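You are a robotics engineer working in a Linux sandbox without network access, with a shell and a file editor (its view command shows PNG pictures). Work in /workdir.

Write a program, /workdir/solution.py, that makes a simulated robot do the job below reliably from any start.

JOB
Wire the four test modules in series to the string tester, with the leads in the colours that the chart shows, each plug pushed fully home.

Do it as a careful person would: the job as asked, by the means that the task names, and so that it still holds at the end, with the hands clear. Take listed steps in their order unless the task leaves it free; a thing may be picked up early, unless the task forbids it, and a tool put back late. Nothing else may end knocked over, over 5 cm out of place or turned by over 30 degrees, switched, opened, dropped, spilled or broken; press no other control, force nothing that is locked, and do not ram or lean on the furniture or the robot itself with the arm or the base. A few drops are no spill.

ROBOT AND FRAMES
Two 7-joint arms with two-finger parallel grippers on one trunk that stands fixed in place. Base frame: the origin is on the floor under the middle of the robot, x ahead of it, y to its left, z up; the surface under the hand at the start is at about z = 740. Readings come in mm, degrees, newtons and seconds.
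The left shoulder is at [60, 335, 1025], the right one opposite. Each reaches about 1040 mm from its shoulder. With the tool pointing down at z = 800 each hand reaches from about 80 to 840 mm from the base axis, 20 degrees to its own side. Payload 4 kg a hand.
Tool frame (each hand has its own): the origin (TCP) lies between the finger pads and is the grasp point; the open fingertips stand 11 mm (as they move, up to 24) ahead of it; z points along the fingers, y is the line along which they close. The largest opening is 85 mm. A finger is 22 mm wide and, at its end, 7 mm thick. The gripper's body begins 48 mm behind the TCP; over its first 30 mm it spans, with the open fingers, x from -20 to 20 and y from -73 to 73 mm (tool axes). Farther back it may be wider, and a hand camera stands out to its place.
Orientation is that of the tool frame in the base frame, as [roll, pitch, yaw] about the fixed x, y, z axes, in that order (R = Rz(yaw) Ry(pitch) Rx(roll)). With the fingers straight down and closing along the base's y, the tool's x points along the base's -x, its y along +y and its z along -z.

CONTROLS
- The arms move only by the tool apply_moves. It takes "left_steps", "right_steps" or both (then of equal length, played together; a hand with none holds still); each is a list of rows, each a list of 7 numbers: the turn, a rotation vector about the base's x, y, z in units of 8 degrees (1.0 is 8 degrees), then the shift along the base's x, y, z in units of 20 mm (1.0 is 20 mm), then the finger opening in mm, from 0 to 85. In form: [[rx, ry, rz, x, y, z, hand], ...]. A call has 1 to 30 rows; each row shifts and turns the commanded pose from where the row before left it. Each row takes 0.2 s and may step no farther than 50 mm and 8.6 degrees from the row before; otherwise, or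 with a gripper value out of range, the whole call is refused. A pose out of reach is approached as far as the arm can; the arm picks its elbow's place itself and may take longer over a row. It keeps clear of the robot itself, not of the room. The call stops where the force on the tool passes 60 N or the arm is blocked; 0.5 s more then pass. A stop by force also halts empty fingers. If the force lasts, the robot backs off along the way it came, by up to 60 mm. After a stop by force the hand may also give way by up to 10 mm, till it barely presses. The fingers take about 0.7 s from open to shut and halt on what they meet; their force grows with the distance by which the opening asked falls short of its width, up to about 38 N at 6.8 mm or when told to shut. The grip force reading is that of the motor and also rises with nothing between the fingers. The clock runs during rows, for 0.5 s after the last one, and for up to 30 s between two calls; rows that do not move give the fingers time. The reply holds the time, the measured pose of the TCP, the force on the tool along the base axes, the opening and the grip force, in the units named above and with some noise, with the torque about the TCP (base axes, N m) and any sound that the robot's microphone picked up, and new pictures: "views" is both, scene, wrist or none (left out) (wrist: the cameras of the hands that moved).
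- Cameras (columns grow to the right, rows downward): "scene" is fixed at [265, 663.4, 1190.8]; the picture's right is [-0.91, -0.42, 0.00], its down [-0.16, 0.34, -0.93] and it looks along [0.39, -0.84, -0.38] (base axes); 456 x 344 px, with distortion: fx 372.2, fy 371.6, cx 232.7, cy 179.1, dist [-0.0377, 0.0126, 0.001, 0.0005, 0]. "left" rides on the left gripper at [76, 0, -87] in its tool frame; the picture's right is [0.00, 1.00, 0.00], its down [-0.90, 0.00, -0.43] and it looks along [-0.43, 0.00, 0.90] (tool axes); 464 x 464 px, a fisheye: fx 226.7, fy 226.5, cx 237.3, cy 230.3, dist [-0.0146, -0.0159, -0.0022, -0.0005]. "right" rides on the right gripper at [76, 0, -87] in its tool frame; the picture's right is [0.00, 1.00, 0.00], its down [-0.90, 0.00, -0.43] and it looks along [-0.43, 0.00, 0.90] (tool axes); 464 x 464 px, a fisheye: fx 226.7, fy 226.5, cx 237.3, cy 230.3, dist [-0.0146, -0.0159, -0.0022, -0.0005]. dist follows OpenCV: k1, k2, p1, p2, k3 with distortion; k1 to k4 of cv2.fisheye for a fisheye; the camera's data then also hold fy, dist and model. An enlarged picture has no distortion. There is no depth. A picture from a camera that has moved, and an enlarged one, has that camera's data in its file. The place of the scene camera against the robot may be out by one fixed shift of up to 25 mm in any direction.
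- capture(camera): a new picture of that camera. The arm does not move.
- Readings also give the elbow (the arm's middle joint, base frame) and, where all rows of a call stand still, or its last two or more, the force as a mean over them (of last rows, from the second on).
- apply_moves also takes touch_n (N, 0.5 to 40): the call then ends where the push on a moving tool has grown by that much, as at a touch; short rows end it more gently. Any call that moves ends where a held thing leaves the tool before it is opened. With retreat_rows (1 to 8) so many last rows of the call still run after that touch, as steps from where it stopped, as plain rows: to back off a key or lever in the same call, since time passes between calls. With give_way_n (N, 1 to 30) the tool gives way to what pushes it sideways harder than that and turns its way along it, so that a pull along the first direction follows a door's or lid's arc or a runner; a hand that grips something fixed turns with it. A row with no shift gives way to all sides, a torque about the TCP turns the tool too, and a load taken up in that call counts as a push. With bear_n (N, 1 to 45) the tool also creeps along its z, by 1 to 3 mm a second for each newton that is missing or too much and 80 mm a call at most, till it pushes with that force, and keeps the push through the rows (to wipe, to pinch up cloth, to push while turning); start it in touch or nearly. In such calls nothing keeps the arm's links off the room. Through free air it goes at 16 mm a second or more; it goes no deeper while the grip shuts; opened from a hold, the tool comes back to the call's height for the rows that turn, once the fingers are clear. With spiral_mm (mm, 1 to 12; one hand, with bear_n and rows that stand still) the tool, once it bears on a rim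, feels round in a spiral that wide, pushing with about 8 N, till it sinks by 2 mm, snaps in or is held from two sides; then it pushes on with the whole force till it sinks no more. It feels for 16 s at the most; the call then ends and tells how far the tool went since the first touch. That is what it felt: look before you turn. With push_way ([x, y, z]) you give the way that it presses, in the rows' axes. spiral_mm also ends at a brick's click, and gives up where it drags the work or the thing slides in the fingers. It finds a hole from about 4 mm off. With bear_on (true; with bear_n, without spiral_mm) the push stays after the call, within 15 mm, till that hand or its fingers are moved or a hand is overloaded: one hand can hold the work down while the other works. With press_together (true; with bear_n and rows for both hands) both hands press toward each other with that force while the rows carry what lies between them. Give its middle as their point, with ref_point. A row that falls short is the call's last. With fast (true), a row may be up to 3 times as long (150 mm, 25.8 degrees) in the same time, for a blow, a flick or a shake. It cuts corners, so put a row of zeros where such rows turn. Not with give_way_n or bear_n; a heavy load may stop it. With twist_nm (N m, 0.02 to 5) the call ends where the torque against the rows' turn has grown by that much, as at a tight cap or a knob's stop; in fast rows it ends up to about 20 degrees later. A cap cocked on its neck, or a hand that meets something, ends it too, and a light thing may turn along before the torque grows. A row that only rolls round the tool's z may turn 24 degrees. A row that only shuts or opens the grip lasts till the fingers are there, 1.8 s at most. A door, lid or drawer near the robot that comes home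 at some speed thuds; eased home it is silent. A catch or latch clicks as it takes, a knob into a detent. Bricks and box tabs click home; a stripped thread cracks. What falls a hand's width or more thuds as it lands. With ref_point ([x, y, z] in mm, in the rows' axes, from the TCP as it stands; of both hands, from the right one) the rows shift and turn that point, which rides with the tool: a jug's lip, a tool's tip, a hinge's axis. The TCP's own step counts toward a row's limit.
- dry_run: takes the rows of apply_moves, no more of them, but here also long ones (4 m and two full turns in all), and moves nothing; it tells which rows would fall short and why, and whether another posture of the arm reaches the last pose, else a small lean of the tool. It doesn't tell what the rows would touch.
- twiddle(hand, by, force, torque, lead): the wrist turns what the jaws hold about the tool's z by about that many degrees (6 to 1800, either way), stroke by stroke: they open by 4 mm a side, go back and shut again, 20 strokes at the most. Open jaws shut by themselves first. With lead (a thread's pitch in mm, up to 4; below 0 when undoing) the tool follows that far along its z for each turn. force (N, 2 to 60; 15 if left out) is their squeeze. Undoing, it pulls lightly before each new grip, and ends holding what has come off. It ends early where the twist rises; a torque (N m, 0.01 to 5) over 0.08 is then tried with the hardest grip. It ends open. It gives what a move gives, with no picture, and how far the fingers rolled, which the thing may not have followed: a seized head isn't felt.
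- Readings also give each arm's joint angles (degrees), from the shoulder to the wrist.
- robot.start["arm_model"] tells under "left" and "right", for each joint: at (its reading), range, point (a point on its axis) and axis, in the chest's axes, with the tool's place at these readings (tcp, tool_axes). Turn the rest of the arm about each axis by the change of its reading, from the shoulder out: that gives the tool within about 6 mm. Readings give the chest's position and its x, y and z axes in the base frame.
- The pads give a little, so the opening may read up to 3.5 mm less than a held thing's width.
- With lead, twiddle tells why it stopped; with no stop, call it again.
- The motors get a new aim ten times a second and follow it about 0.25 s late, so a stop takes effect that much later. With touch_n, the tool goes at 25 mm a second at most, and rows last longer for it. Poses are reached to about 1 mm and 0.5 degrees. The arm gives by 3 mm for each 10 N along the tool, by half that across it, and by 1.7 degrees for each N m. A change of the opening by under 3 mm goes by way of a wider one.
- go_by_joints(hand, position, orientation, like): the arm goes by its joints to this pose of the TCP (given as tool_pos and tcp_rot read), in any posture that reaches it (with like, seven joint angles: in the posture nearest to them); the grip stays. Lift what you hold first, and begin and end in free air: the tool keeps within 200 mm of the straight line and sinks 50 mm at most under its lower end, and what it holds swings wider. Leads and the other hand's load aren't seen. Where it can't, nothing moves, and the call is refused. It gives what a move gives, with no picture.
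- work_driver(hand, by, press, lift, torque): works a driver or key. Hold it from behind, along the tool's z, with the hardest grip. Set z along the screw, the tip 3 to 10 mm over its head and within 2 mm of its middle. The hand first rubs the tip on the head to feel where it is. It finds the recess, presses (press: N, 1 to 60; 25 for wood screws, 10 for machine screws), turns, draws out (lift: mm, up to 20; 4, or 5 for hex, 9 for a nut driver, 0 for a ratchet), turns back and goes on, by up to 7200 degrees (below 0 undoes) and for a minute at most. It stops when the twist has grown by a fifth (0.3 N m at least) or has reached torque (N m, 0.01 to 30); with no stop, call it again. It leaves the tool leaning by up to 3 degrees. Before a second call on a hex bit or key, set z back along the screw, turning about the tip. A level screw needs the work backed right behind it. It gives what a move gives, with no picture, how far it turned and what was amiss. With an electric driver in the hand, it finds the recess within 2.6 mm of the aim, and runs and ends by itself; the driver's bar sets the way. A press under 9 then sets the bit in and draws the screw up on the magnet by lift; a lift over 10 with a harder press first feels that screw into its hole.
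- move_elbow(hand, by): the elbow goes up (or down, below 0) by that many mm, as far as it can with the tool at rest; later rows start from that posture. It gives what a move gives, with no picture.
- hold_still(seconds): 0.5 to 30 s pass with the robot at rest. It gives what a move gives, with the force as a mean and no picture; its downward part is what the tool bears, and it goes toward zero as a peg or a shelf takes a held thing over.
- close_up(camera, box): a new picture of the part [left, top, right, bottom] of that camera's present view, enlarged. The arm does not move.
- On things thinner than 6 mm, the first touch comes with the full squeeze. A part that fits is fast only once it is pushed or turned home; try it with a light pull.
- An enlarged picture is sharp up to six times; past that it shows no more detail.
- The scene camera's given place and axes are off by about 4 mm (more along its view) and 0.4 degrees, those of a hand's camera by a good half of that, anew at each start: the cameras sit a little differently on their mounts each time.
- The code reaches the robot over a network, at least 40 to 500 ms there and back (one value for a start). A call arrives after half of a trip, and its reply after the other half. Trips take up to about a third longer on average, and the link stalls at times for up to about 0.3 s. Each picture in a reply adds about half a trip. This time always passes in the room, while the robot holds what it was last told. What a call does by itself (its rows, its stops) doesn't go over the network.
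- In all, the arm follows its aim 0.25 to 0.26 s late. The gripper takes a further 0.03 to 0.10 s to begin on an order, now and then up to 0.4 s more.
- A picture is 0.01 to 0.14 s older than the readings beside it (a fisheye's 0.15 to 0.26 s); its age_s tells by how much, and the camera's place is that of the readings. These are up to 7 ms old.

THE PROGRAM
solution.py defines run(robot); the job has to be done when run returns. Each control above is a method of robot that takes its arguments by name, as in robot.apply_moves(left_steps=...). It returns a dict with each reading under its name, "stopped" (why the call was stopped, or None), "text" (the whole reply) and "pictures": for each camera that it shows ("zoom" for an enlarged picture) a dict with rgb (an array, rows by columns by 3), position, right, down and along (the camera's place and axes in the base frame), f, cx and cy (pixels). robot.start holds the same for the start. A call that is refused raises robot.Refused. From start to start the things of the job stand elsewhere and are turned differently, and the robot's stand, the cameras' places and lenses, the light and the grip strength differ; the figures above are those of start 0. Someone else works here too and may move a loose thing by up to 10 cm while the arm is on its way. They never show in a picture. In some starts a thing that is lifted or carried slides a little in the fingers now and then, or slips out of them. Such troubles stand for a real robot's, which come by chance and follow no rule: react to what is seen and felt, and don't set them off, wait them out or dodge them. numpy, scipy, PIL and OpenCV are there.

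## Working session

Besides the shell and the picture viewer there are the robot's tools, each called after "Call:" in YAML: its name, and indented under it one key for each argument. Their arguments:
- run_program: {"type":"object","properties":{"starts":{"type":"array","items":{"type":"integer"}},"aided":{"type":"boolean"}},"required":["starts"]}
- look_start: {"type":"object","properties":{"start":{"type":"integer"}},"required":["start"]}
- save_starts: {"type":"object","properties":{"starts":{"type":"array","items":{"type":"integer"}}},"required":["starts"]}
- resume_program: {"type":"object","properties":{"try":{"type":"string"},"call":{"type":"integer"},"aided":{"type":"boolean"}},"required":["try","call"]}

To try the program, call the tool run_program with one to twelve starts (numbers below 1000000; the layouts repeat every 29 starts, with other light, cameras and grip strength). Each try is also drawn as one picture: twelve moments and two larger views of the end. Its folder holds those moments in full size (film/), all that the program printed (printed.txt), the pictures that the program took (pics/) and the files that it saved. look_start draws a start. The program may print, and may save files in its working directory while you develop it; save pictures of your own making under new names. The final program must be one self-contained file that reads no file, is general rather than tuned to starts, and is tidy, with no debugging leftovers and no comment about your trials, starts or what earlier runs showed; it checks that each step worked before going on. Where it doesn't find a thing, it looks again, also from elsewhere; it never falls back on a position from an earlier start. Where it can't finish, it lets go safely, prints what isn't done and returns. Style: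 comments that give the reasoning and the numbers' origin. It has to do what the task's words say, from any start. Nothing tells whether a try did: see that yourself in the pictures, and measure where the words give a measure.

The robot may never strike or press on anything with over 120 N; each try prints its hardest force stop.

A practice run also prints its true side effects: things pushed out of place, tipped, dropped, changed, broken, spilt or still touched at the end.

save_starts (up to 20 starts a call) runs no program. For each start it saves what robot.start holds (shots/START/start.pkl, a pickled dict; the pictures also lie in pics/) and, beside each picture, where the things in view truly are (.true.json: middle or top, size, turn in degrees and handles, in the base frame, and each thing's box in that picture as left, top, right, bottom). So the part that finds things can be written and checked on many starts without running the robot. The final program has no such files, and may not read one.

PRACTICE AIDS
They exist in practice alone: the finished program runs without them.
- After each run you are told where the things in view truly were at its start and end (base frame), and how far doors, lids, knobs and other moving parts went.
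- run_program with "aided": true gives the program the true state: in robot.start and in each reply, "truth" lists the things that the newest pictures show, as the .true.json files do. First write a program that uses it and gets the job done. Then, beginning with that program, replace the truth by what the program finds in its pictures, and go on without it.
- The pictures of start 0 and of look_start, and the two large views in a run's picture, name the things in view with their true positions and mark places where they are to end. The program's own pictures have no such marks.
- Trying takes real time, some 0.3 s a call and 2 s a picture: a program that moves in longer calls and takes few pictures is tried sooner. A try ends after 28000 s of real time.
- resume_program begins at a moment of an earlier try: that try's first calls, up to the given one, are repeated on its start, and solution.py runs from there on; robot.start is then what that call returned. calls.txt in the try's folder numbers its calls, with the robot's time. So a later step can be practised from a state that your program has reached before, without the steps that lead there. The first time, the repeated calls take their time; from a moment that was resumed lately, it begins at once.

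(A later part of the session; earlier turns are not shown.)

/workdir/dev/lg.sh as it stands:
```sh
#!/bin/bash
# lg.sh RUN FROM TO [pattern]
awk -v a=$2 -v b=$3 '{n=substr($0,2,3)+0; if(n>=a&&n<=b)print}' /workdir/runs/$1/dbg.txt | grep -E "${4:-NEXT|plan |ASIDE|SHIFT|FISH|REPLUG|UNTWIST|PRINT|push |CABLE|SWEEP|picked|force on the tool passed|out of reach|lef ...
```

```bash
cd /workdir; dev/lg.sh 034_start74 0 600 | cut -c1-170 | head -150
```

```text
[  4]    joints right [-12.  22. -40. 101.  21.  56. -36.] -> [-12.  21. -39. 101.  20.  56. -35.]
[ 28] NEXT blue[674.  337.  746.5] b103 p0 s0.90 err[ 1.   0.  -0.5] module 2 - clutter 0.00 swept 0.0
[ 29]   plan module 2 - left 66 0 [676. 324. 770. 284.  24.] 
[ 35]   picked w 14.0 err [-0.39  1.29 -0.09] (66, 2.5)
[ 42]   push True off [ 0.62  0.21 -0.14] F [0.4, 0.0, 0.0] w 14.0 SNAP [790.0]
[ 48] NEXT blue[629.5 326.2 746.5] b109 p0 s0.92 err[ 0.5  2.2 -1.5] module 1 + clutter 0.00 swept 0.0
[ 49]   plan module 1 + left 66 0 [633. 313. 767. 289.  24.] 
[ 55]   picked w 15.7 err [-0.57 -0.21 -1.46] (66, 2.5)
[ 60]   push True off [ 0.5  -0.28  0.01] F [0.6, 0.0, 0.7] w 15.7 SNAP [790.0]
[ 66] NEXT blue[ 626.2 -245.2  746.5] b-97 p0 s0.92 err[ 1.2  1.8 -0.5] module 3 + clutter 0.00 swept 0.0
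[ 67]   plan module 3 + right 66 0 [ 627. -234.  767.  442.   24.] repose
[ 69]    joints right [ 20.  25.   8.  89.  -3.  61. -11.] -> [ 19.  25.   8.  89.  -2.  61. -11.]
[ 74]   picked w 13.9 err [ 0.76 -0.07  0.8 ] (66, 5.3)
[ 80]   push True off [ 0.03 -0.11  0.02] F [-0.1, -0.7, -0.2] w 13.9 SNAP [790.0]
[ 86] NEXT blue[ 569.7 -226.3  746.5] b-135 p0 s0.91 err[ 0.7  0.7 -0.5] module 4 - clutter 0.00 swept 0.0
[ 87]   plan module 4 - right 66 0 [ 578. -218.  767.  405.   24.] 
[ 93]   picked w 13.9 err [-0.14 -0.19  0.07] (66, 5.3)
[ 98]   push True off [-0.02 -0.2  -0.22] F [1.3, -0.1, 1.0] w 13.9 SNAP [790.0]
[104] NEXT red[ 567.5 -364.8  746.5] b-136 p0 s1.00 err[ 0.5 -0.8 -0.5] module 4 + clutter 0.05 swept 0.0
[105]   plan module 4 + right 66 0 [ 577. -355.  767.  404.   24.] 
[112]   picked w 14.0 err [0.05 0.46 0.69] (66, 5.3)
[119]   push True off [ 0.57 -0.05 -0.64] F [-0.3, -0.4, 0.9] w 14.0 SNAP [789.0]
[125] NEXT red[ 527.  -347.8  746.5] b-123 p0 s1.00 err[ 0.  -0.8 -0.5] tester + clutter 0.05 swept 0.0
[126]   plan tester + right 66 0 [ 534. -336.  767.  417.   24.] repose
[129]    joints right [-19.  36. -55.  87.  34.  69. -42.] -> [-18.  35. -52.  88.  32.  68. -40.]
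[134]   picked w 13.9 err [-0.09 -0.09  0.35] (66, 5.3)
[141]   push True off [-0.03 -0.34 -0.74] F [0.9, 0.5, 2.1] w 13.9 SNAP [790.0]
[148] NEXT blue[663.4  39.1 746.5] b78 p0 s0.86 err[ 2.4  3.1 -0.5] module 3 - clutter 0.00 swept 0.0
[149]   plan module 3 - right 66 0 [659.  23. 769. 259.  24.] repose
[150]   CABLE module 3 - [-0.38  0.92]
[152]    joints right [ -24.   42.  -69.   87. -136.  -75.  130.] -> [ -24.   43.  -70.   87. -135.  -76.  129.]
[174]   UNTWIST module 3 +
[178] NEXT black[588.5 347.9 746.5] b97 p0 s0.88 err[ 0.5 -1.1 -0.5] tester - clutter 0.00 swept 0.9
[179]   plan tester - left 66 0 [589. 336. 767. 276.  24.] repose
[183]    joints left [-24.  26. -51.  97.  24.  63. -34.] -> [-22.  25. -48.  97.  23.  63. -33.]
[188]   picked w 13.8 err [-0.42  0.83  0.48] (66, 5.3)
[193]   push False off [-0.55  0.35  4.82] F [-0.8, 0.2, 3.1] w 13.8  [794.0]
[200]   SWEEP [-1  0]
[208]   push True off [-0.08  0.42  0.6 ] F [0.8, -1.9, 0.5] w 13.8 SNAP [790.0]
[215] NEXT black[603.4 259.1 746.5] b108 p0 s0.90 err[ 2.4  0.1 -0.5] module 1 - clutter 0.00 swept 1.1
[216]   plan module 1 - left 66 0 [606. 248. 767. 288.  24.] 
[218]   CABLE module 1 - [-0.98  0.2 ]
[223]   picked w 14.0 err [ 0.26  0.07 -0.1 ] (66, 5.3)
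[229]   SWEEP [-1.   0.2]
[236]   push True off [ 0.38  0.07 -0.49] F [-0.2, -0.3, 0.0] w 14.0 SNAP [790.0]
[242] NEXT blue[624.9  60.6 746.5] b71 p0 s0.88 err[ 0.9  1.6 -0.5] module 3 - clutter 0.00 swept 0.0
[243]   plan module 3 - right 66 0 [619.  47. 767. 251.  24.] 
[250]   picked w 14.1 err [ 0.77 -0.94 -0.61] (66, 2.5)
[257]   push True off [ 0.92  0.17 -0.63] F [0.7, -0.8, 0.9] w 14.1 SNAP [790.0]
[264] NEXT blue[693.4 -18.4 746.5] b97 p0 s0.88 err[ 1.4  2.6 -0.5] module 2 + clutter 0.38 swept 0.0
[265]   plan module 2 + NONE blue[692.6 -20.7 746.5] b98 p-0 s1.00 err[ 0.6  0.3 -0.5]
[270]   ASIDE blue[692.5 -20.8 746.7] b98 p-0 s1.00 err[ 0.5  0.2 -0.3] -> None
[273]    >> apply_moves heard: pop
[278]    >> apply_moves right hand out of reach, approached as far as the arm can: row 9 (row 9: joint 7 at its end (1 is at the shoulder); short by 1
[279]    >> apply_moves right hand out of reach, approached as far as the arm can: row 1 (row 1: joint 7 at its end (1 is at the shoulder); short by 1
[281]    >> apply_moves right hand out of reach, approached as far as the arm can: row 1 (row 1: joint 7 at its end (1 is at the shoulder); short by 1
[283] PRINT Trying again: the plug does not sit well in the fingers
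[289] NEXT blue[ 666.1 -120.2  746.5] b-132 p0 s0.92 err[ 9.1  7.8 -6.5] module 3 - clutter 0.42 swept 0.0
[290]   plan module 3 - right 78 20 [ 668. -117.  769.  407.   12.] repose
[293]    joints right [16. 17.  8. 99. -2. 59. -8.] -> [14. 17.  5. 99. -1. 59. -9.]
[300] PRINT Trying again: the fingers shut to 2.3 mm, which is not a plug
[306] NEXT blue[682.2 -22.4 746.5] b92 p0 s0.92 err[ 1.2  1.6 -0.5] module 3 - clutter 0.11 swept 0.0
[307]   plan module 3 - right 54 0 [680. -41. 769. 272.  36.] 
[311] PRINT Trying again: there is no room for the fingers
[316] NEXT blue[ 668.5 -129.2  746.5] b-126 p0 s0.92 err[ 2.5  1.8 -3.5] module 3 - clutter 0.37 swept 0.0
[317]   plan module 3 - right 78 20 [ 673. -123.  769.  413.   12.] 
[324]   picked w 14.6 err [ 0.27 -1.29 -1.24] (78, 2.5)
[333] PRINT Trying again: the plug does not sit well in the fingers
[339] NEXT blue[685.5 -39.5 746.5] b92 p0 s0.86 err[ 2.5  1.5 -0.5] module 3 - clutter 0.20 swept 0.0
[340]   plan module 3 - NONE blue[684.9 -41.1 746.5] b93 p-0 s1.00 err[ 1.9 -0.1 -0.5]
[340]   plan module 2 + NONE blue[684.9 -41.1 746.5] b93 p-0 s1.00 err[ 1.9 -0.1 -0.5]
[341]   plan module 3 - right 78 20 [ 664. -134.  766.  415.   12.] 
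[347]   picked w 15.2 err [-0.53 -0.47  0.15] (78, 2.5)
[354]   push True off [ 1.17  0.6  -2.3 ] F [-0.1, 0.0, 2.6] w 15.2 SNAP [790.0]
[361] NEXT blue[687.3 -37.9 746.5] b104 p0 s0.90 err[ 1.3  2.1 -0.5] module 2 + clutter 0.28 swept 0.0
[362]   plan module 2 + NONE blue[686.4 -38.6 746.5] b105 p-0 s1.00 err[ 0.4  1.4 -0.5]
[376]   SHIFT [676.  -2. 766. 285. -40.] [617.  25. 768. 270. -30.]
[376]   ASIDE blue[686.3 -39.  746.9] b105 p-0 s1.00 err[ 57.3 -17.   -0.1] -> blue[617.  -10.3 746.5] b0 p0 s0.00 err[-12.   11.7  -0.5]
[380] NEXT blue[629.6 -20.5 746.5] b121 p0 s0.85 err[ 0.6  1.5 -0.5] module 2 + clutter 0.10 swept 0.0
[381]   plan module 2 + right 66 0 [636. -32. 770. 302.  24.] repose
[385]    joints right [-37.  51. -93.  97.  55.  85. -61.] -> [-37.  48. -89.  97.  52.  82. -58.]
[390]   picked w 14.0 err [-0.78  0.69 -0.14] (66, 5.3)
[397]   push True off [ 0.48  0.18 -0.84] F [-0.2, 0.2, 0.0] w 14.0 SNAP [790.0]
[419]    >> apply_moves heard: pop
[424]   SWEEP [-1  0]
[432]   push True off [ 0.28  0.1  -1.5 ] F [0.6, 1.3, 1.2] w 14.0 SNAP [790.0]
[436]   REPLUG tester +
[459]    joints left [ 27.  38.  57.  82. -32.  77.  31.] -> [ 26.  36.  53.  82. -29.  76.  29.]
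```

```bash
cd /workdir; cat src/e_job.py | sed -n 1,400p
```

```text
# ---------------------------------------------------------------------------------- plans

def hold(angle, bite):
    """A plug's pose in the tool frame with the fingers at `angle` to its pin.

    The pads end 23 mm ahead of the TCP and are 22 mm wide.  Their lower corner passes the plug's
    axis by `bite`; the other stays 7 mm behind its front, so that it clears a cable that lies on
    the unit when the plug is home."""
    s, c = np.sin(np.radians(angle)), np.cos(np.radians(angle))
    axes = np.array([[-s, 0, -c], [0, 1, 0], [c, 0, -s]])
    return Pose(-axes @ [FRONT - 7 - 23 * c - 11 * s, 0, 23 * s + 11 * c - bite], axes)


def stance_for(held, centre, bearing, pitch):
    """The stance with its camera to `bearing` that puts a held plug at a place and a pitch."""
    pin = held.axes[:, 0]
    lean = pitch + np.degrees(np.arctan2(pin[2], -pin[0]))
    return stance(centre - hand_axes(bearing, lean) @ held.at, bearing, lean)


def nearest_turn(bearing, near):
    return (bearing - near + 180) % 360 - 180 + near


def post(row, hand):
    """Where a hand waits: its camera then takes in its half of the bench and the sockets."""
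    return stance(row.place([-210, 210 * hand.outward, 195]), 360, -5)


def viewpoint(target, bearing, lean, distance):
    """The stance whose camera has the target at that distance, just above the fingers."""
    return stance(target - hand_axes(bearing, lean) @ (CAMERA + distance * SIGHT), bearing, lean)


def footprint(where, z):
    """Points at the height z under the fingertips of a stance, on their way from open to a plug."""
    tips = [[x, y, 23] for x in range(-12, 13, 3) for y in (-17, -13, -10, 10, 13, 17)]
    return pose_of(where).place(tips) * [1, 1, 0] + z * UP


class Plan:
    """One way for a hand to take a plug to its socket.  The hand's bearing at the plug is counted
    from `near`; at the socket the hand faces the row, but for `skew` degrees."""

    def __init__(self, rig, hand, plug, socket, angle, bite, near, skew):
        self.hand, self.plug, self.socket, self.angle, self.skew = hand, plug, socket, angle, skew
        self.held = hold(angle, bite)
        bearing, pitch = angles_of(plug.pose.axes[:, 0])
        self.grasp = stance_for(self.held, plug.pose.at, nearest_turn(bearing + 180, near), pitch)
        self.look = raised(self.grasp, 65)      # from here the whole plug shows above the fingers
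        self.lifted = raised(self.grasp, 55)
        self.facing = 360 + angles_of(rig.row.axes[:, 0])[0] + skew
        self.home = rig.seat(socket).at
        # Half way up and over the bare bench, which is a plain ground to measure the plug against.
        self.show = stance_for(self.held, self.home + rig.row.axes @ [-105, 0, 45], self.facing, -55)
        self.post = post(rig.row, hand)

    def seated(self, held, swing=0):
        return stance_for(held, self.home, self.facing + swing, -90)

    def way_out(self, where):
        """Back along the fingers till they are clear of the plug, then up and away."""
        back = where - [*(45 * hand_axes(*where[3:])[:, 2]), 0, 0]
        return [back, back + [-35, 0, 60, 0, 35]]

    def route(self):
        seated = self.seated(self.held)
        return [raised(self.look, 40), self.look, self.grasp, self.lifted, self.show,
                raised(seated, 45), seated, *self.way_out(seated), self.post]


def apart(a, b):
    """How unlike two sightings of plugs are; about 1 for 30 mm or 45 degrees.  A plug with no score
    was not seen but only put there, so its place is rough and its turn unknown."""
    distance = np.linalg.norm((a.pose.at - b.pose.at)[:2])
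    if not (a.score and b.score):
        return distance / 60
    return distance / 30 + np.linalg.norm(a.pose.axes[:, 0] - b.pose.axes[:, 0]) / 0.8


class Lead:
    """A lead: its loose plugs as last seen (None: not yet), and its two sockets once it is begun."""

    def __init__(self, colour):
        self.colour, self.ends, self.sockets = colour, [None, None], ()

    def doubt(self, ends):
        """How unlikely it is that these sightings are its plugs.  A lead lies where it was last
        seen, or else as it was laid out: doubled, with its plugs side by side and 42 mm apart."""
        moved = sum(3 if new is None else 2.5 if old is None else min(2.5, apart(old, new))
                    for old, new in zip(self.ends, ends))
        if len(ends) < 2 or None in ends:
            return moved
        a, b = (plug.pose for plug in ends)
        gap, splay = np.linalg.norm(a.at - b.at), np.linalg.norm(a.axes[:, 0] - b.axes[:, 0])
        odd = min(4, abs(gap - 42) / 25 + splay / 0.6)
        return min(moved, 1.5 + odd) + 0.2 * odd


def recognise(leads, plugs):
    """Shares out sightings among the leads of their colour in the likeliest way.  A lead that is
    in at one end gets its other plug only if no other is about as likely."""
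    def share(order):
        order = iter(order)
        shares = [[next(order) for _ in lead.ends] for lead in leads]
        return sum(lead.doubt(ends) for lead, ends in zip(leads, shares)), shares

    unseen = [None] * (sum(len(lead.ends) for lead in leads) - len(plugs))
    ways = sorted(map(share, itertools.permutations(plugs + unseen)), key=lambda way: way[0])
    least, best = ways[0]
    for i, lead in enumerate(leads):
        rivals = [doubt for doubt, shares in ways if set(shares[i]) != set(best[i])]
        if len(lead.ends) == 2 or min(rivals, default=np.inf) > least + 0.4:
            lead.ends = [new or old for old, new in zip(lead.ends, best[i])]


# ---------------------------------------------------------------------------------- the job

class Job:
    def __init__(self, robot):
        self.hands, self.leads = [Hand(robot, side) for side in HANDS], [Lead(link[0]) for link in CHART]
        self.rig, self.views, self.loose = None, [], []
        self.mishaps = []       # plugs at which an attempt failed, as they lay then
        self.untwisted = set()  # sockets whose plug has been turned in them

    # ------------------------------------------------------------------------------ setting up

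    def set_up(self, shift):
        """Finds the sockets and calibrates both cameras on them.  `shift` varies the viewpoints."""
        for hand in self.hands:
            # About where the hands start: from there a fisheye takes in the whole bench.
            hand.travel(stance([480, 210 * hand.outward, HIGH] + hand.mirrored(shift), 360, -8))
            view = hand.look()
            # Most of what lies just ahead of the hand is bare bench.
            patch = grid(np.arange(480, 640, 8), np.arange(0, 260, 8) * hand.outward, BENCH_Z)
            gain = BENCH_RGB / np.median(view.read(view.rgb, patch).reshape(-1, 3), 0)
            hand.gain = hand.gain * gain
            view.rgb *= gain.astype(np.float32)
        wide = [hand.wide for hand in self.hands]
        row = find_row(wide)
        if row is None:
            raise Failed("the row of sockets was not found")
        sights = []
        for hand in self.hands:
            side = hand.outward
            for y, swing, lean, distance in ((155, 40, -15, 190), (155, 0, -33, 180),
                                             (295, 0, -5, 280), (295, -45, -15, 190)):
                module = row.place([0, y * side, 0])
                where = viewpoint(module, 360 + swing * side, lean, distance + shift[2])
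                if hand.has_room(where) and hand.go(where, rest=2 * SETTLE):
                    view = hand.zoom(module, 50)
                    middles = [find_disc(view, guess) for guess in row.place(DISC_PLACES)]
                    sights += [(hand.side, view, number, view.project(middle))
                               for number, middle in enumerate(middles) if middle is not None]
            hand.go(post(row, hand), rest=SETTLE)
        if any(sum(sight[0] == side for sight in sights) < 3 for side in HANDS):
            raise Failed("too few sockets were made out to calibrate the cameras")
        row, mounts = calibrate(row, {hand.side: hand.mount for hand in self.hands}, sights)
        for hand in self.hands:
            hand.mount = mounts[hand.side]
        faces = row.place(DISC_PLACES[:, None] + circle(6, 12))
        self.rig = Rig(row, mosaic(wide, "red", faces)[0].mean(1))

    # ------------------------------------------------------------------------------ looking

    def survey(self, shift):
        """Finds the loose plugs, looking from the posts moved by `shift`."""
        rig = self.rig
        for hand in self.hands:
            hand.travel(post(rig.row, hand) + [*hand.mirrored(shift), 0, 0])
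        self.views, self.loose = [hand.look() for hand in self.hands], []
        for colour in COLOURS:
            leads = [lead for lead in self.leads if lead.colour == colour and lead.ends]
            wanted, found, plugs = sum(len(lead.ends) for lead in leads), [], []
            for hand, view in zip(self.hands, self.views if leads else ()):
                half = np.arange(-295, 295, 2.0) + 205 * hand.outward
                points = rig.row.at + grid(np.arange(-340, 90, 2.0), half, HALF_WIDTH - BOX_HEIGHT)
                for plug in spot_plugs(view, colour, points, 2.0):
                    if not any(in_line(view, plug, rig.seat(socket)) for socket in rig.seated):
                        # Discs and solar cells look a little like plugs.
                        plug.score -= 0.15 * (rig.row.local(plug.pose.at)[0] > -25)
                        found.append(plug)
            for plug in distinct(found)[:wanted + 4]:
                if len(plugs) < wanted:
                    plug = plug if plug.score > 0.65 else self.examine(plug)
                    if plug.score > 0.5:
                        plugs = distinct(plugs + [plug])
            recognise(leads, plugs)
            self.loose += plugs

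    def examine(self, plug):
        """The plug as an enlarged picture from the nearer hand shows it."""
        if plug.view is not None:
            return plug
        hand = min(self.hands, key=lambda hand: abs(hand.pose.at[1] - plug.pose.at[1]))
        view = hand.zoom(plug.pose.at, 55)
        plug = measure_plug([view], plug, self.rig.bench)
        plug.view = view
        if self.rig.under_a_disc(plug.pose.at):
            plug.score = 0.0
        return plug

    def clutter(self, plug):
        """The share of the room for the fingers, and of the plug itself, that other things cover."""
        beside = plug.pose.place([[s, t, -5] for s in range(-20, 17, 3) for t in (-20, -16, -12, 12, 16, 20)])
        on_top = plug.pose.place([[s, 0, 7] for s in range(-28, 13, 2)])
        return covered(self.views, beside).mean() + (mosaic(self.views, plug.colour, on_top)[0] < 0.45).mean()

    def failures_at(self, plug):
        return sum(apart(plug, other) < 0.7 for other in self.mishaps)

    # ------------------------------------------------------------------------------ choosing

    def swept_up(self, lead, ends, sockets):
        """How many other plugs lie on the stretch of bench over which a lead will be drawn to its
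        sockets, and so may be swept against the units."""
        corners = [plug.pose.place([along, across, 0]) for plug in ends
                   for along in (0, -CABLE[lead.colour] / 2 - 20) for across in (-20, 20)]
        corners += [self.rig.sockets[socket] for socket in sockets]
        hull = cv2.convexHull(np.float32(corners)[:, :2].copy())
        return sum(np.clip(cv2.pointPolygonTest(hull, other.pose.at[:2].tolist(), True) / 40 + 0.5, 0, 1)
                   for other in self.loose if other not in ends)

    def begun(self):
        return next((lead for lead in self.leads if len(lead.ends) == 1), None)

    def choices(self):
        """What could go in next, the best first: (lead, plug, its socket, the lead's two sockets).

        A lead is finished before the next is begun, so that the blue ones cannot get mixed up."""
        rig, lead, options = self.rig, self.begun(), []
        if lead:
            return [(lead, plug, socket, lead.sockets) for plug in lead.ends if plug in self.loose
                    for socket in lead.sockets if socket not in rig.seated]
        for colour in COLOURS:
            # From left to right, like the chart, so that no lead has to cross the bench.
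            leads = [lead for lead in self.leads if lead.colour == colour and lead.ends]
            leads.sort(key=lambda lead: -np.mean([plug.pose.at[1] for plug in lead.ends if plug] or [0]))
            links = [link[1:] for link in CHART if link[0] == colour and link[1] not in rig.seated]
            for lead, sockets in zip(leads, links):
                ends = [plug for plug in lead.ends if plug in self.loose]
                # The link past the tester has little slack, and would lie on the tester's sockets.
                taut = ("module 3 -" in sockets) * sum(f"tester {sign}" not in rig.seated for sign in "+-")
                for first, socket in itertools.product(ends, sockets):
                    # Leads on top and near the units go first.  Taking the farther plug to the
                    # socket nearer the lead's bend leaves the other plug lying as it is.
                    second = ends[ends[0] is first and len(ends) > 1]
                    bend = np.mean([plug.pose.place([-CABLE[colour] / 2, 0, 0]) for plug in ends], 0)
                    cost = (10 * self.clutter(first) + 5 * self.clutter(second) + 5 * (first is second)
                            + self.swept_up(lead, ends, sockets) + 2 * self.failures_at(first) + 0.3 * taut
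                            + 0.3 * (first.pose.at[0] < second.pose.at[0]) - first.pose.at[0] / 300
                            + np.linalg.norm(bend - rig.sockets[socket]) / 400)
                    options.append((cost, lead, first, socket, sockets))
        return [option[1:] for option in sorted(options, key=lambda option: option[0])]

    def clearance(self, plug, *stances):
        """How far the hand stays above everything but that plug on its way through the stances."""
        others = [other for other in self.loose if apart(other, plug) > 0.6]
        return self.rig.clearance(between(stances, 20), others)

    def deepest_plan(self, hand, plug, socket, angle, near, skew):
        """The plan with the deeper of two bites that clears everything.  One leaves 1.7 mm under
        the fingers; the other passes over a cable, which is 4 mm thick.  There is none if a cable
        lies across the plug, for the fingers would pinch it and drag its lead along."""
        top = plug.pose.place([[s, 0, HALF_WIDTH] for s in range(-18, 13)])
        if covered([plug.view], top, set(COLOURS) - {plug.colour}).sum() > 3:
            return None
        for bite in (5.3, 2.5):
            plan = Plan(self.rig, hand, plug, socket, angle, bite, near, skew)
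            cable = bite > 3 and covered([plug.view], footprint(plan.grasp, self.rig.bench + 2)).mean() > 0.04
            if not cable and self.clearance(plug, plan.look, plan.grasp) > 1:
                return plan
        return None

    def nearer_first(self, y):
        return self.hands if y > self.rig.row.at[1] else self.hands[::-1]

    def plan(self, plug, socket):
        """The best plan for a plug and the posture to begin it in; None if there is none.  The usual
        angle is varied by 12 degrees if a unit or another plug is in the hand's way."""
        best, most = None, 0.0
        hands = self.nearer_first((plug.pose.at[1] + 2 * self.rig.sockets[socket][1]) / 3)
        for angle, hand, skew, near in itertools.product((66, 78, 54), hands, (0, 20), (360, 310, 410)):
            plan = self.deepest_plan(hand, plug, socket, angle, near, -skew * hand.outward)
            if (plan is None or (near != 360 and abs(plan.grasp[3] - 360) <= 180)
                    or self.rig.clearance([plan.seated(plan.held)]) < 2):
                continue
            room, posture = hand.best_posture(plan.route())
            if room > most:
                best, most = (plan, posture), room
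            if room > ROOM:
                break
        return best

    # ------------------------------------------------------------------------------ one plug

    def get_ready(self, hand, posture, route):
        """Moves the idle hand aside, so that the hands stay 400 mm apart, and takes the posture."""
        idle = self.hands[hand is self.hands[0]]
        needed = max(idle.outward * where[1] for where in route) + 400
        if idle.outward * idle.stance[1] < needed - 30:
            idle.travel(stance([idle.stance[0] - 50, idle.outward * needed, idle.stance[2] + 30], 360, 0))
        hand.take_posture(posture)

    def leave(self, hand, *way):
        """Takes an empty hand that way to its post, slowly enough to feel it hook a cable.  It then
        goes low in front of the row with its fingers down, so that the cable can drop off."""
        row = self.rig.row
        y = row.local(hand.pose.at)[1]
        for aside in (0, 60, -60, 0):
            if hand.go(*way, post(row, hand), rest=SETTLE, touch_n=TAUT) or not hand.reply["stopped"]:
                return
            way = [stance(row.place([-120, y + aside, 70]), 360, 0)]

    def withdraw(self, hand):
        hand.grip(OPEN)
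        self.leave(hand, raised(hand.stance, max(0, self.rig.bench + 150 - hand.stance[2])))

    @staticmethod
    def close_on(hand, grasp):
        """Comes down gently on a grasp and shuts the fingers."""
        hand.must_go(raised(grasp, 18))
        hand.go(grasp + [*(hand.aim.at - hand.pose.at), 0, 0], touch_n=8)
        if hand.pose.at[2] > grasp[2] + 2.5:        # the arm is good to 1.5 mm; a cable is 4 mm thick
            raise Failed("the fingers came down on something")
        hand.grip(0)

    def pick(self, plan):
        """Looks at the plug from close by and grips it.  Gives the plan as it stands then."""
        hand, views, way = plan.hand, [plan.plug.view], [raised(plan.look, 40)]
        for _ in range(3):
            hand.must_go(*way, plan.look, rest=SETTLE)
            view = hand.zoom(plan.plug.pose.at, 45)
            plug = measure_plug(views + [view], plan.plug, self.rig.bench)
            if plug.score < 0.88 and views:     # the two views disagree: it may have been moved
                plug = best_of([plug, measure_plug([view], plan.plug, self.rig.bench)])
            if plug.score < 0.5:
                raise Failed("the plug is no longer where it was seen")
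            moved, plug.view, views, way = apart(plug, plan.plug), view, [], []
            plan = self.deepest_plan(hand, plug, plan.socket, plan.angle, plan.grasp[3], plan.skew)
            if plan is None:
                raise Failed("there is no room for the fingers")
            if moved < 0.5:
                break
        self.close_on(hand, plan.grasp)
        if not 13.2 < hand.width < 17.2:        # 14 mm across its faces and 16.5 across its edges
            raise Failed(f"the fingers shut to {hand.width:.1f} mm, which is not a plug")
        return plan

    def cable_across(self, hand, socket, colours):
        """The way (x, y) in which to sweep a cable off a socket; None if none is seen to cross it."""
        hole, ring = self.rig.sockets[socket], circle(DISC_RADIUS + 2.2, 48)    # inside the lettering
        crossings = ring[covered([hand.zoom(hole, 30)], hole + ring, colours), :2]
        if len(crossings) < 3:
            return None
        across = np.linalg.svd(crossings - crossings.mean(0))[2][1]
        if abs(across @ crossings.mean(0)) > HALF_WIDTH + 3.5:      # it passes outside the plug's corners
            return None
        # Square to the cable, and towards the unit's front or its nearer side.
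        return across * np.sign(across @ [-1, 0.6 * self.rig.outer_side(socket)])

    @staticmethod
    def lift(hand):
        """Slowly and straight up, which is the only way that a plug comes out of a socket."""
        hand.must_go(raised(hand.stance, 45), touch_n=35)

    def look_in_hand(self, plan, held):
        """Lifts the plug and gives its pose in the tool frame, which was `held` when last known."""
        hand = plan.hand
        self.lift(hand)
        if hand.width < 8:
            raise Failed("the plug has slipped out")
        hand.must_go(plan.show, touch_n=TAUT)
        expected = hand.pose @ held
        view = hand.zoom(expected.place([[TIP, 0, 0], [BOOT_END, 0, 0]]), 12)
        plug = measure_held(view, plan.plug.colour, expected, hand.width)
        held = hand.pose.inverse() @ plug.pose
        # With its axis over 5 mm past the pads' ends it is held by its rounded edge, and a push frees it.
        shallow = held.place([-5, 0, 0])[2] > 28.5
        tipped = held.axes[:, 0] @ plan.held.axes[:, 0] < np.cos(np.radians(20))
        if plug.score < 0.5 or shallow or tipped or self.rig.clearance([plan.seated(held)]) < 0:
            raise Failed("the plug does not sit well in the fingers")
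        return held

    def sweep(self, plan, held, way):
        """Slides the held plug's pin past the hole and so ploughs a cable off the socket.  It has to
        touch the unit, for at a height of 2 mm it rides over a cable."""
        hand, over = plan.hand, raised(plan.seated(held), TIP - FRONT)
        # Over the unit's front or side edge, which keeps the cable from springing back; any other
        # way only so far that the fingers stay short of the panel and of the next plug.
        end = np.clip(80 * np.array([*way, 0.0]), [-48, -46, 0], [17, 46, 0])
        if end[1] * self.rig.outer_side(plan.socket) < 0 or self.rig.clearance([over + [*end, 0, 0]]) < 2:
            end[1] = np.clip(end[1], -17, 17)
        # It passes behind the hole rather than in front, as that is where a cable comes down.
        begin, beside = -16 * unit(end), 6 * np.cross(UP, unit(end)) * (-1 if end[1] > 0 else 1)
        start = over + [*(begin + beside), 0, 0]
        hand.must_go(raised(start, 29), raised(start, 6))
        hand.go(raised(start, -3), touch_n=2)
        # Sliding takes up to 5 N; much more would lever the plug out of the fingers.
        hand.play([[0, 0, 0, *((end - begin) / 20 / 12), 0]] * 12, bear_n=2, push_way=[0, 0, -1], touch_n=9)
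```

```bash
cd /workdir; cat src/e_job.py | sed -n 400,760p
```

```text
        hand.play([[0, 0, 0, *((end - begin) / 20 / 12), 0]] * 12, bear_n=2, push_way=[0, 0, -1], touch_n=9)

    def clear_socket(self, plan, held, way):
        """Sweeps the socket that way, and again while a cable is seen on it (but for one of the held
        plug's colour, as its own may hang in that view).  Gives the plug's pose in the hand."""
        for _ in range(3):
            if way is not None:
                self.sweep(plan, held, way)
                held = self.look_in_hand(plan, held)
                way = self.cable_across(plan.hand, plan.socket, set(COLOURS) - {plan.plug.colour})
        return held

    def push_in(self, plan, held):
        """Sets the pin over the hole and pushes.  Tells whether the plug snapped in."""
        hand, tip, hole = plan.hand, held.place([TIP, 0, 0]), self.rig.sockets[plan.socket]
        touching = raised(plan.seated(held), TIP - FRONT)
        hand.must_go(raised(touching, 29), raised(touching, 5), rest=1)
        # The arm stops up to 2 mm from its aim, but its reading is right.
        for height in (3.5, 2.5):
            miss = hole + height * UP - hand.pose.place(tip)
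            if np.hypot(*miss[:2]) > 0.4:
                hand.must_go(hand.stance + [*miss, 0, 0], rest=1)
        # 20 N is enough for a pin to snap in; the spiral covers what the pictures may be out by.
        hand.play([[0] * 7] * 3, bear_n=20, spiral_mm=4, push_way=[0, 0, -1],
                  ref_point=(hand.pose.axes @ tip).tolist())
        return "snap" in hand.reply["text"]

    def proud(self, view, socket, colour):
        """By how much a plug stands out of its socket in a view; None if none is made out."""
        seat = self.rig.seat(socket)
        plug = best_of(fit_outline([view], colour, seat.shifted(out * UP), [3, 0.4, 0.4, 0.3, 0.02, 0.02],
                                   [3, 2, 1, 1], roll) for out in (0, 6) for roll in (0, 0.5, -0.5))
        return plug.pose.at[2] - seat.at[2] if plug.score > 0.45 else None

    def insert(self, plan, held, cable):
        """Pushes the held plug in, lets go and sees that it is home.  If it is not, it is drawn out
        again and the socket is swept.  If that does not help, it is laid down."""
        hand, socket, outer = plan.hand, plan.socket, self.rig.outer_side(plan.socket)
        try:
            for guess in (None, (-1, 0), (0, outer), (-0.7, -0.7 * outer)):
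                held = self.look_in_hand(plan, held)
                if guess:
                    cable = self.cable_across(hand, socket, COLOURS)
                held = self.clear_socket(plan, held, guess if cable is None else cable)
                if self.push_in(plan, held):
                    grasp = hand.stance
                    back, away = plan.way_out(grasp)
                    hand.grip(OPEN)
                    hand.go(back, rest=SETTLE)
                    view = hand.zoom(self.rig.sockets[socket] + 22 * UP, 35)
                    if (self.proud(view, socket, plan.plug.colour) or 0) < PERCHED:
                        self.leave(hand, away)
                        return
                    hand.must_go(grasp)
                    hand.grip(0)
            self.lift(hand)
            raise Failed("the plug does not go home")
        except Failed:
            if 8 < hand.width < OPEN - 3:
                hand.go(plan.lifted, touch_n=TAUT)
                hand.go(plan.grasp, touch_n=4)
            raise

    def stands_out(self, socket, colour):
        """The least by which a plug stands out of a socket in up to three views, as a cable may hang
        in the way; infinite if the socket is empty, and None if the plug is too hidden to measure."""
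        hole, outs = self.rig.sockets[socket], []
        hand = self.nearer_first(hole[1])[0]
        for swing in (0, 20, -20):
            where = viewpoint(hole + 22 * UP, 360 + swing, -50, 260)
            self.get_ready(hand, None, [where])
            hand.travel(where)
            view = hand.zoom(hole + 22 * UP, 40)
            out = self.proud(view, socket, colour)
            if out is not None:
                outs.append(out)
                if out < HOME:
                    break
            elif vacant(view, self.rig.seat(socket)):
                return np.inf
        return min(outs, default=None)

    def put_in(self, plan, held, cable):
        """As insert; but a plug that stayed in the socket when it was to be drawn out counts as in.
        The last inspection sees whether it is home."""
        try:
            self.insert(plan, held, cable)
        except Failed:
            self.withdraw(plan.hand)
            if self.stands_out(plan.socket, plan.plug.colour) == np.inf:
                raise

    def wire(self, plan, posture):
        """Takes a loose plug to its socket."""
        hand = plan.hand
        cable = self.cable_across(self.nearer_first(plan.home[1])[0], plan.socket, COLOURS)
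        self.get_ready(hand, posture, plan.route())
        plan = self.pick(plan)
        # The fingers centre the plug and square it up as they shut.
        lay = hand.pose.inverse() @ plan.plug.pose
        held = Pose(lay.at * [1, 0, 1], frame_along(lay.axes[:, 0] * [1, 0, 1], plan.held.axes[:, 2]))
        self.put_in(plan, held, cable)

    # ------------------------------------------------------------------------------ awkward plugs

    def mess(self, lead, spot):
        """How bad a place on the bench is for laying a plug of a lead.  A lead that is in at one end
        is not to be pulled tight."""
        x, y, _ = self.rig.row.local(spot)
        if not (-250 < x < -95 and abs(y) < 370):
            return np.inf
        pull = sum(max(0, np.linalg.norm(spot - self.rig.sockets[socket]) - CABLE[lead.colour] + 90)
                   for socket in lead.sockets if socket in self.rig.seated)
        around = spot + np.vstack([circle(radius, 24) for radius in (8, 16, 24, 32, 40)]) - 5 * UP
        return covered(self.views, around).mean() + pull / 100

    def clear_spots(self, lead, plug):
        """The two best places on the open bench near a plug, with how bad each is.  The way there
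        should be bare too, or the plug takes along what it crosses."""
        spots, start = [], plug.pose.at * [1, 1, 0] + (self.rig.bench + HALF_WIDTH) * UP
        for shift in np.vstack([circle(radius, 16) for radius in (45, 75, 110, 180)]):
            way = start - 5 * UP + np.arange(12, np.linalg.norm(shift), 2)[:, None] * unit(shift)
            trouble = len(way) / 1000 + covered(self.views, way).sum() / 50
            spots.append((self.mess(lead, start + shift) + trouble, start + shift))
        return sorted(spots, key=lambda spot: spot[0])[:2]

    def look_closely(self, plug):
        """The plug as two views show it, the second from straight over it."""
        hand = self.nearer_first(plug.pose.at[1])[0]
        where = viewpoint(plug.pose.at, 360, -13, 240)
        self.get_ready(hand, None, [where])
        hand.travel(where)
        view = hand.zoom(plug.pose.at, 70)
        self.views += [view, hand.look()]
        hand.travel(post(self.rig.row, hand))
        plug = measure_plug([plug.view, view], plug, self.rig.bench)
        if plug.score < 0.5:
            raise Failed("the plug is no longer where it was seen")
        return plug

    def ways_aside(self, plug, spot):
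        """Ways to get a plug to a spot: (how awkward, where to grip, where to let go).  Any grip
        will do for that: on its body, its boot, its pin or its cable."""
        bearing, pitch = angles_of(plug.pose.axes[:, 0])
        swing = np.clip(90 - bearing % 180, -60, 60)        # a plug along the row is easy to take
        for along, flip, lean in itertools.product((-2, -27, 24, -44), (180, 0), (0, -20, 20, -40, 40)):
            point, heading = plug.pose.place([along, 0, 0]), nearest_turn(bearing + flip, 360)
            sink = 4.5 - 9 * abs(np.sin(np.radians(lean)))      # of the fingertips' middle, past the axis
            grasp = stance(point - sink * UP - 23 * hand_axes(heading, lean)[:, 2], heading, lean)
            level = heading + swing, np.clip(lean + (-pitch if flip else pitch), -30, 30)
            gripped = spot + along * pitched(bearing + swing, 0)
            down = gripped - hand_axes(*level) @ pose_of(grasp).local(point)
            yield (abs(along) + abs(lean)) / 100, grasp, stance(down, *level)
        shift, trail = (spot - plug.pose.at) * [1, 1, 0], follow_cable(self.views, plug, self.rig.bench)
        for (length, point, bearing), flip in itertools.product(trail, (180, 0)):
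            # The plug trails behind, so the hand has to go farther by about that length.
            grasp = stance(point + 22.5 * UP, nearest_turn(bearing + flip, 360), 0)
            yield 0.3 + length / 200, grasp, grasp + [*(shift + 0.8 * length * unit(shift) + 3 * UP), 0, 0]

    def shift_lead(self, grasp, down):
        """Grips a lead at one stance and lets it go at another.  Tells whether a hand could."""
        carry = [raised(grasp, 30), raised(down, max(30, grasp[2] + 30 - down[2])), raised(down, 20)]
        route = [raised(grasp, 100), grasp, *carry, down, raised(down, 100)]
        if self.rig.clearance(between([grasp, *carry], 20)) <= 0:
            return False
        for hand in self.nearer_first(grasp[1]):
            room, posture = hand.best_posture(route)
            if room > 2:
                self.get_ready(hand, posture, route)
                hand.must_go(route[0])
                self.close_on(hand, raised(grasp, -1.5))
                if hand.width < 1:
                    raise Failed("the fingers shut on nothing")
                hand.go(*carry, touch_n=TAUT)
                hand.go(raised(hand.stance, down[2] - hand.stance[2]), touch_n=4)
                self.withdraw(hand)
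                return True
        return False

    def move_aside(self, lead, plug):
        """Moves a plug that cannot be taken where it lies onto the open bench.  Gives it as it
        should lie then, or None if there is no way."""
        ways = []
        for mess, spot in self.clear_spots(lead, plug):
            for cost, grasp, down in self.ways_aside(plug, spot):
                if self.clearance(plug, raised(grasp, 60), grasp) > 1:
                    cost += 10 * covered(self.views, footprint(grasp, grasp[2] - 22)).mean()
                    ways.append((cost + mess + abs(grasp[3] - 360) / 1000, grasp, down, spot))
        ways.sort(key=lambda way: way[0])
        # What has failed here before is passed over.
        for _, grasp, down, spot in ways[6 * max(0, self.failures_at(plug) - 2):][:16]:
            if self.shift_lead(grasp, down):
                return Plug(plug.colour, Pose(spot, np.eye(3)), 0.0)
        return None

    def plan_from(self, socket):
        """A plan for the plug that is in a socket.  With no bench under it, the fingers can take a
        deeper bite.  If it is drawn out and will not go back, it is laid down 130 mm in front."""
        hole = self.rig.sockets[socket]
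        hand = self.nearer_first(hole[1])[0]
        lay = Pose(hole + [-130, 0, HALF_WIDTH - BOX_HEIGHT], frame_along([0, hand.outward, 0]))
        return Plan(self.rig, hand, Plug(self.rig.seated[socket], lay, 0.0), socket, 66, 9, 360, 0)

    def reach_in(self, plan, grasp, *onward):
        """Takes the open fingers round a plug in its socket, in a posture with room to go onward."""
        hand, way_in = plan.hand, [*plan.way_out(grasp)[::-1], grasp]
        route = [*way_in, *onward]
        hand.travel(plan.post)
        self.get_ready(hand, hand.best_posture(route)[1], route)
        hand.must_go(*way_in, touch_n=TAUT)

    def in_the_way(self, socket, plug):
        """Whether the unit's other plug may be keeping this one out, with a cable yet to be untwisted."""
        other, hand = self.rig.neighbour(socket), self.nearer_first(self.rig.sockets[socket][1])[0]
        if other not in self.rig.seated or other in self.untwisted:
            return False
        return self.failures_at(plug) > 0 or self.cable_across(hand, socket, [self.rig.seated[other]]) is not None

    def untwist(self, socket):
        """Turns a plug in its socket, so that its cable swings off the unit and to the front.

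        Standing both plugs up twists a lead by nearly a full turn.  Its cable then leans over the
        next socket and springs back if it is pushed away.  Five strokes take out 280 degrees."""
        self.untwisted.add(socket)
        plan = self.plan_from(socket)
        hand, side = plan.hand, self.rig.outer_side(socket)
        stroke = [plan.seated(plan.held, swing * side) for swing in np.linspace(28, -28, 9)]
        self.reach_in(plan, *stroke)
        for _ in range(5):
            hand.grip(0)
            hand.go(*stroke[1:], touch_n=TAUT)      # may end early, as a square plug snaps round in the pads
            hand.grip(OPEN)
            hand.must_go(stroke[0])
        self.leave(hand, *plan.way_out(stroke[0]))

    def replug(self, lead, socket, out, *detour):
        """Draws a plug that stands `out` too high from its socket, takes it on a detour if one is
        given, and puts it in again."""
        plan = self.plan_from(socket)
        rig, hand = self.rig, plan.hand
        self.reach_in(plan, raised(plan.seated(plan.held), out), plan.show, *detour, plan.show)
        hand.grip(0)
        del rig.seated[socket]
        lead.ends.append(plan.plug)
        if detour:
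            self.lift(hand)
            hand.go(plan.show, *detour, rest=5, touch_n=TAUT)
        self.put_in(plan, plan.held, None if detour else (-1, 0))
        lead.ends.pop()
        rig.seated[socket] = lead.colour

    def fish(self, lead):
        """Gets hold of a lead's second plug when that is hidden, wedged or not known for sure: the
        first is lifted so high that the second comes to stand under it, on the open bench."""
        socket = next(socket for socket in lead.sockets if socket in self.rig.seated)
        hole = self.rig.sockets[socket]
        spots = hole + grid((-220, -190, -160), range(-300, 301, 30), HALF_WIDTH - BOX_HEIGHT).reshape(-1, 3)
        # Well away from the socket, so that no slack is left to fall on the plug.
        spot = min(spots, key=lambda spot: self.mess(lead, spot) - np.linalg.norm(spot - hole) / 1000)
        lead.ends = [Plug(lead.colour, Pose(spot, np.eye(3)), 0.0)]
        self.replug(lead, socket, 0, stance(spot + (CABLE[lead.colour] + 10) * UP, 360, -30))

    # ------------------------------------------------------------------------------ the whole

    def advance(self, setbacks):
        """Puts in one more plug, or clears the way for one.  Tells whether one went in."""
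        examined = {}
        for lead, sighting, socket, sockets in self.choices():
            plug = examined.setdefault(sighting, (lead, None))[1] or self.examine(sighting)
            examined[sighting] = lead, plug
            found = plug.score > 0.5 and self.failures_at(plug) < 2 and self.plan(plug, socket)
            if found and self.in_the_way(socket, plug):
                self.untwist(self.rig.neighbour(socket))
                return False
            if found:
                self.mishaps.append(plug)
                self.wire(*found)
                self.mishaps.pop()
                lead.ends.remove(sighting)
                lead.sockets, self.rig.seated[socket] = sockets, lead.colour
                return True
        begun = self.begun()
        awkward = [(self.clear_spots(lead, plug)[0][0] + self.failures_at(plug) / 5, lead, sighting, plug)
                   for sighting, (lead, plug) in examined.items()
                   if plug.score > 0.5 and not (begun and self.failures_at(plug) > 3)]
        if awkward:
            _, lead, sighting, plug = min(awkward, key=lambda option: option[0])
            self.mishaps.append(plug)
            moved = self.move_aside(lead, self.look_closely(plug))
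            if moved:
                lead.ends[lead.ends.index(sighting)] = moved
                return False
        # A plug that is not seen is first looked for from elsewhere.
        if not (begun and (examined or setbacks % 2)):
            raise Failed("the next plug was not found, or leaves no room for the fingers")
        self.fish(begun)
        return False

    def inspect(self):
        """Looks at every plug once more, since later leads may have tugged at it.  One that is not
        home is put in again, or counts as loose if it has come out.  Tells whether all were home."""
        home = True
        for socket in sorted(self.rig.seated, key=lambda socket: self.rig.sockets[socket][1]):
            lead = next(lead for lead in self.leads if socket in lead.sockets)
            out = self.stands_out(socket, lead.colour)
            if out == np.inf:
                del self.rig.seated[socket]
                lead.ends.append(None)
                return False
            if out is not None and out >= HOME:
                self.replug(lead, socket, out)
                home = False
        return home

    def work(self):
        """Wires plug after plug, looking anew before each, until an inspection finds all ten home."""
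        setbacks = inspections = 0
        while setbacks < 15 and inspections < 5:
            # After a setback the hands look from somewhere else.
            shift = ((0, 0, 0), (-50, 40, 10), (30, -50, 30))[setbacks % 3]
            try:
                if self.rig is None:
                    self.set_up(shift)
                elif not any(lead.ends for lead in self.leads):
                    inspections += 1
                    if self.inspect():
                        return
                else:
                    self.survey(shift)
                    setbacks = 0 if self.advance(setbacks) else setbacks + 1
            except Failed as failure:
                print("Trying again:", failure)
                setbacks += 1
                self.clear_off()
        raise Failed("trying again did not help")

    def clear_off(self):
        """Opens the hands that are down, which hold nothing aloft by now, and takes them away."""
        for hand in self.hands if self.rig else ():
            if hand.opening != OPEN or hand.stance[2] < self.rig.bench + 200:
                self.withdraw(hand)

    def missing(self):
        seated = self.rig.seated if self.rig else ()
        return [f"{colour} plug in {socket}" for colour, *sockets in CHART for socket in sockets
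                if socket not in seated]


def run(robot):
    job = Job(robot)
    try:
        job.work()
    except (Failed, robot.Refused) as failure:
        print(f"Stopped, as {failure}.  Not done:", ", ".join(job.missing()) or "the last check of the plugs")
    job.clear_off()
```

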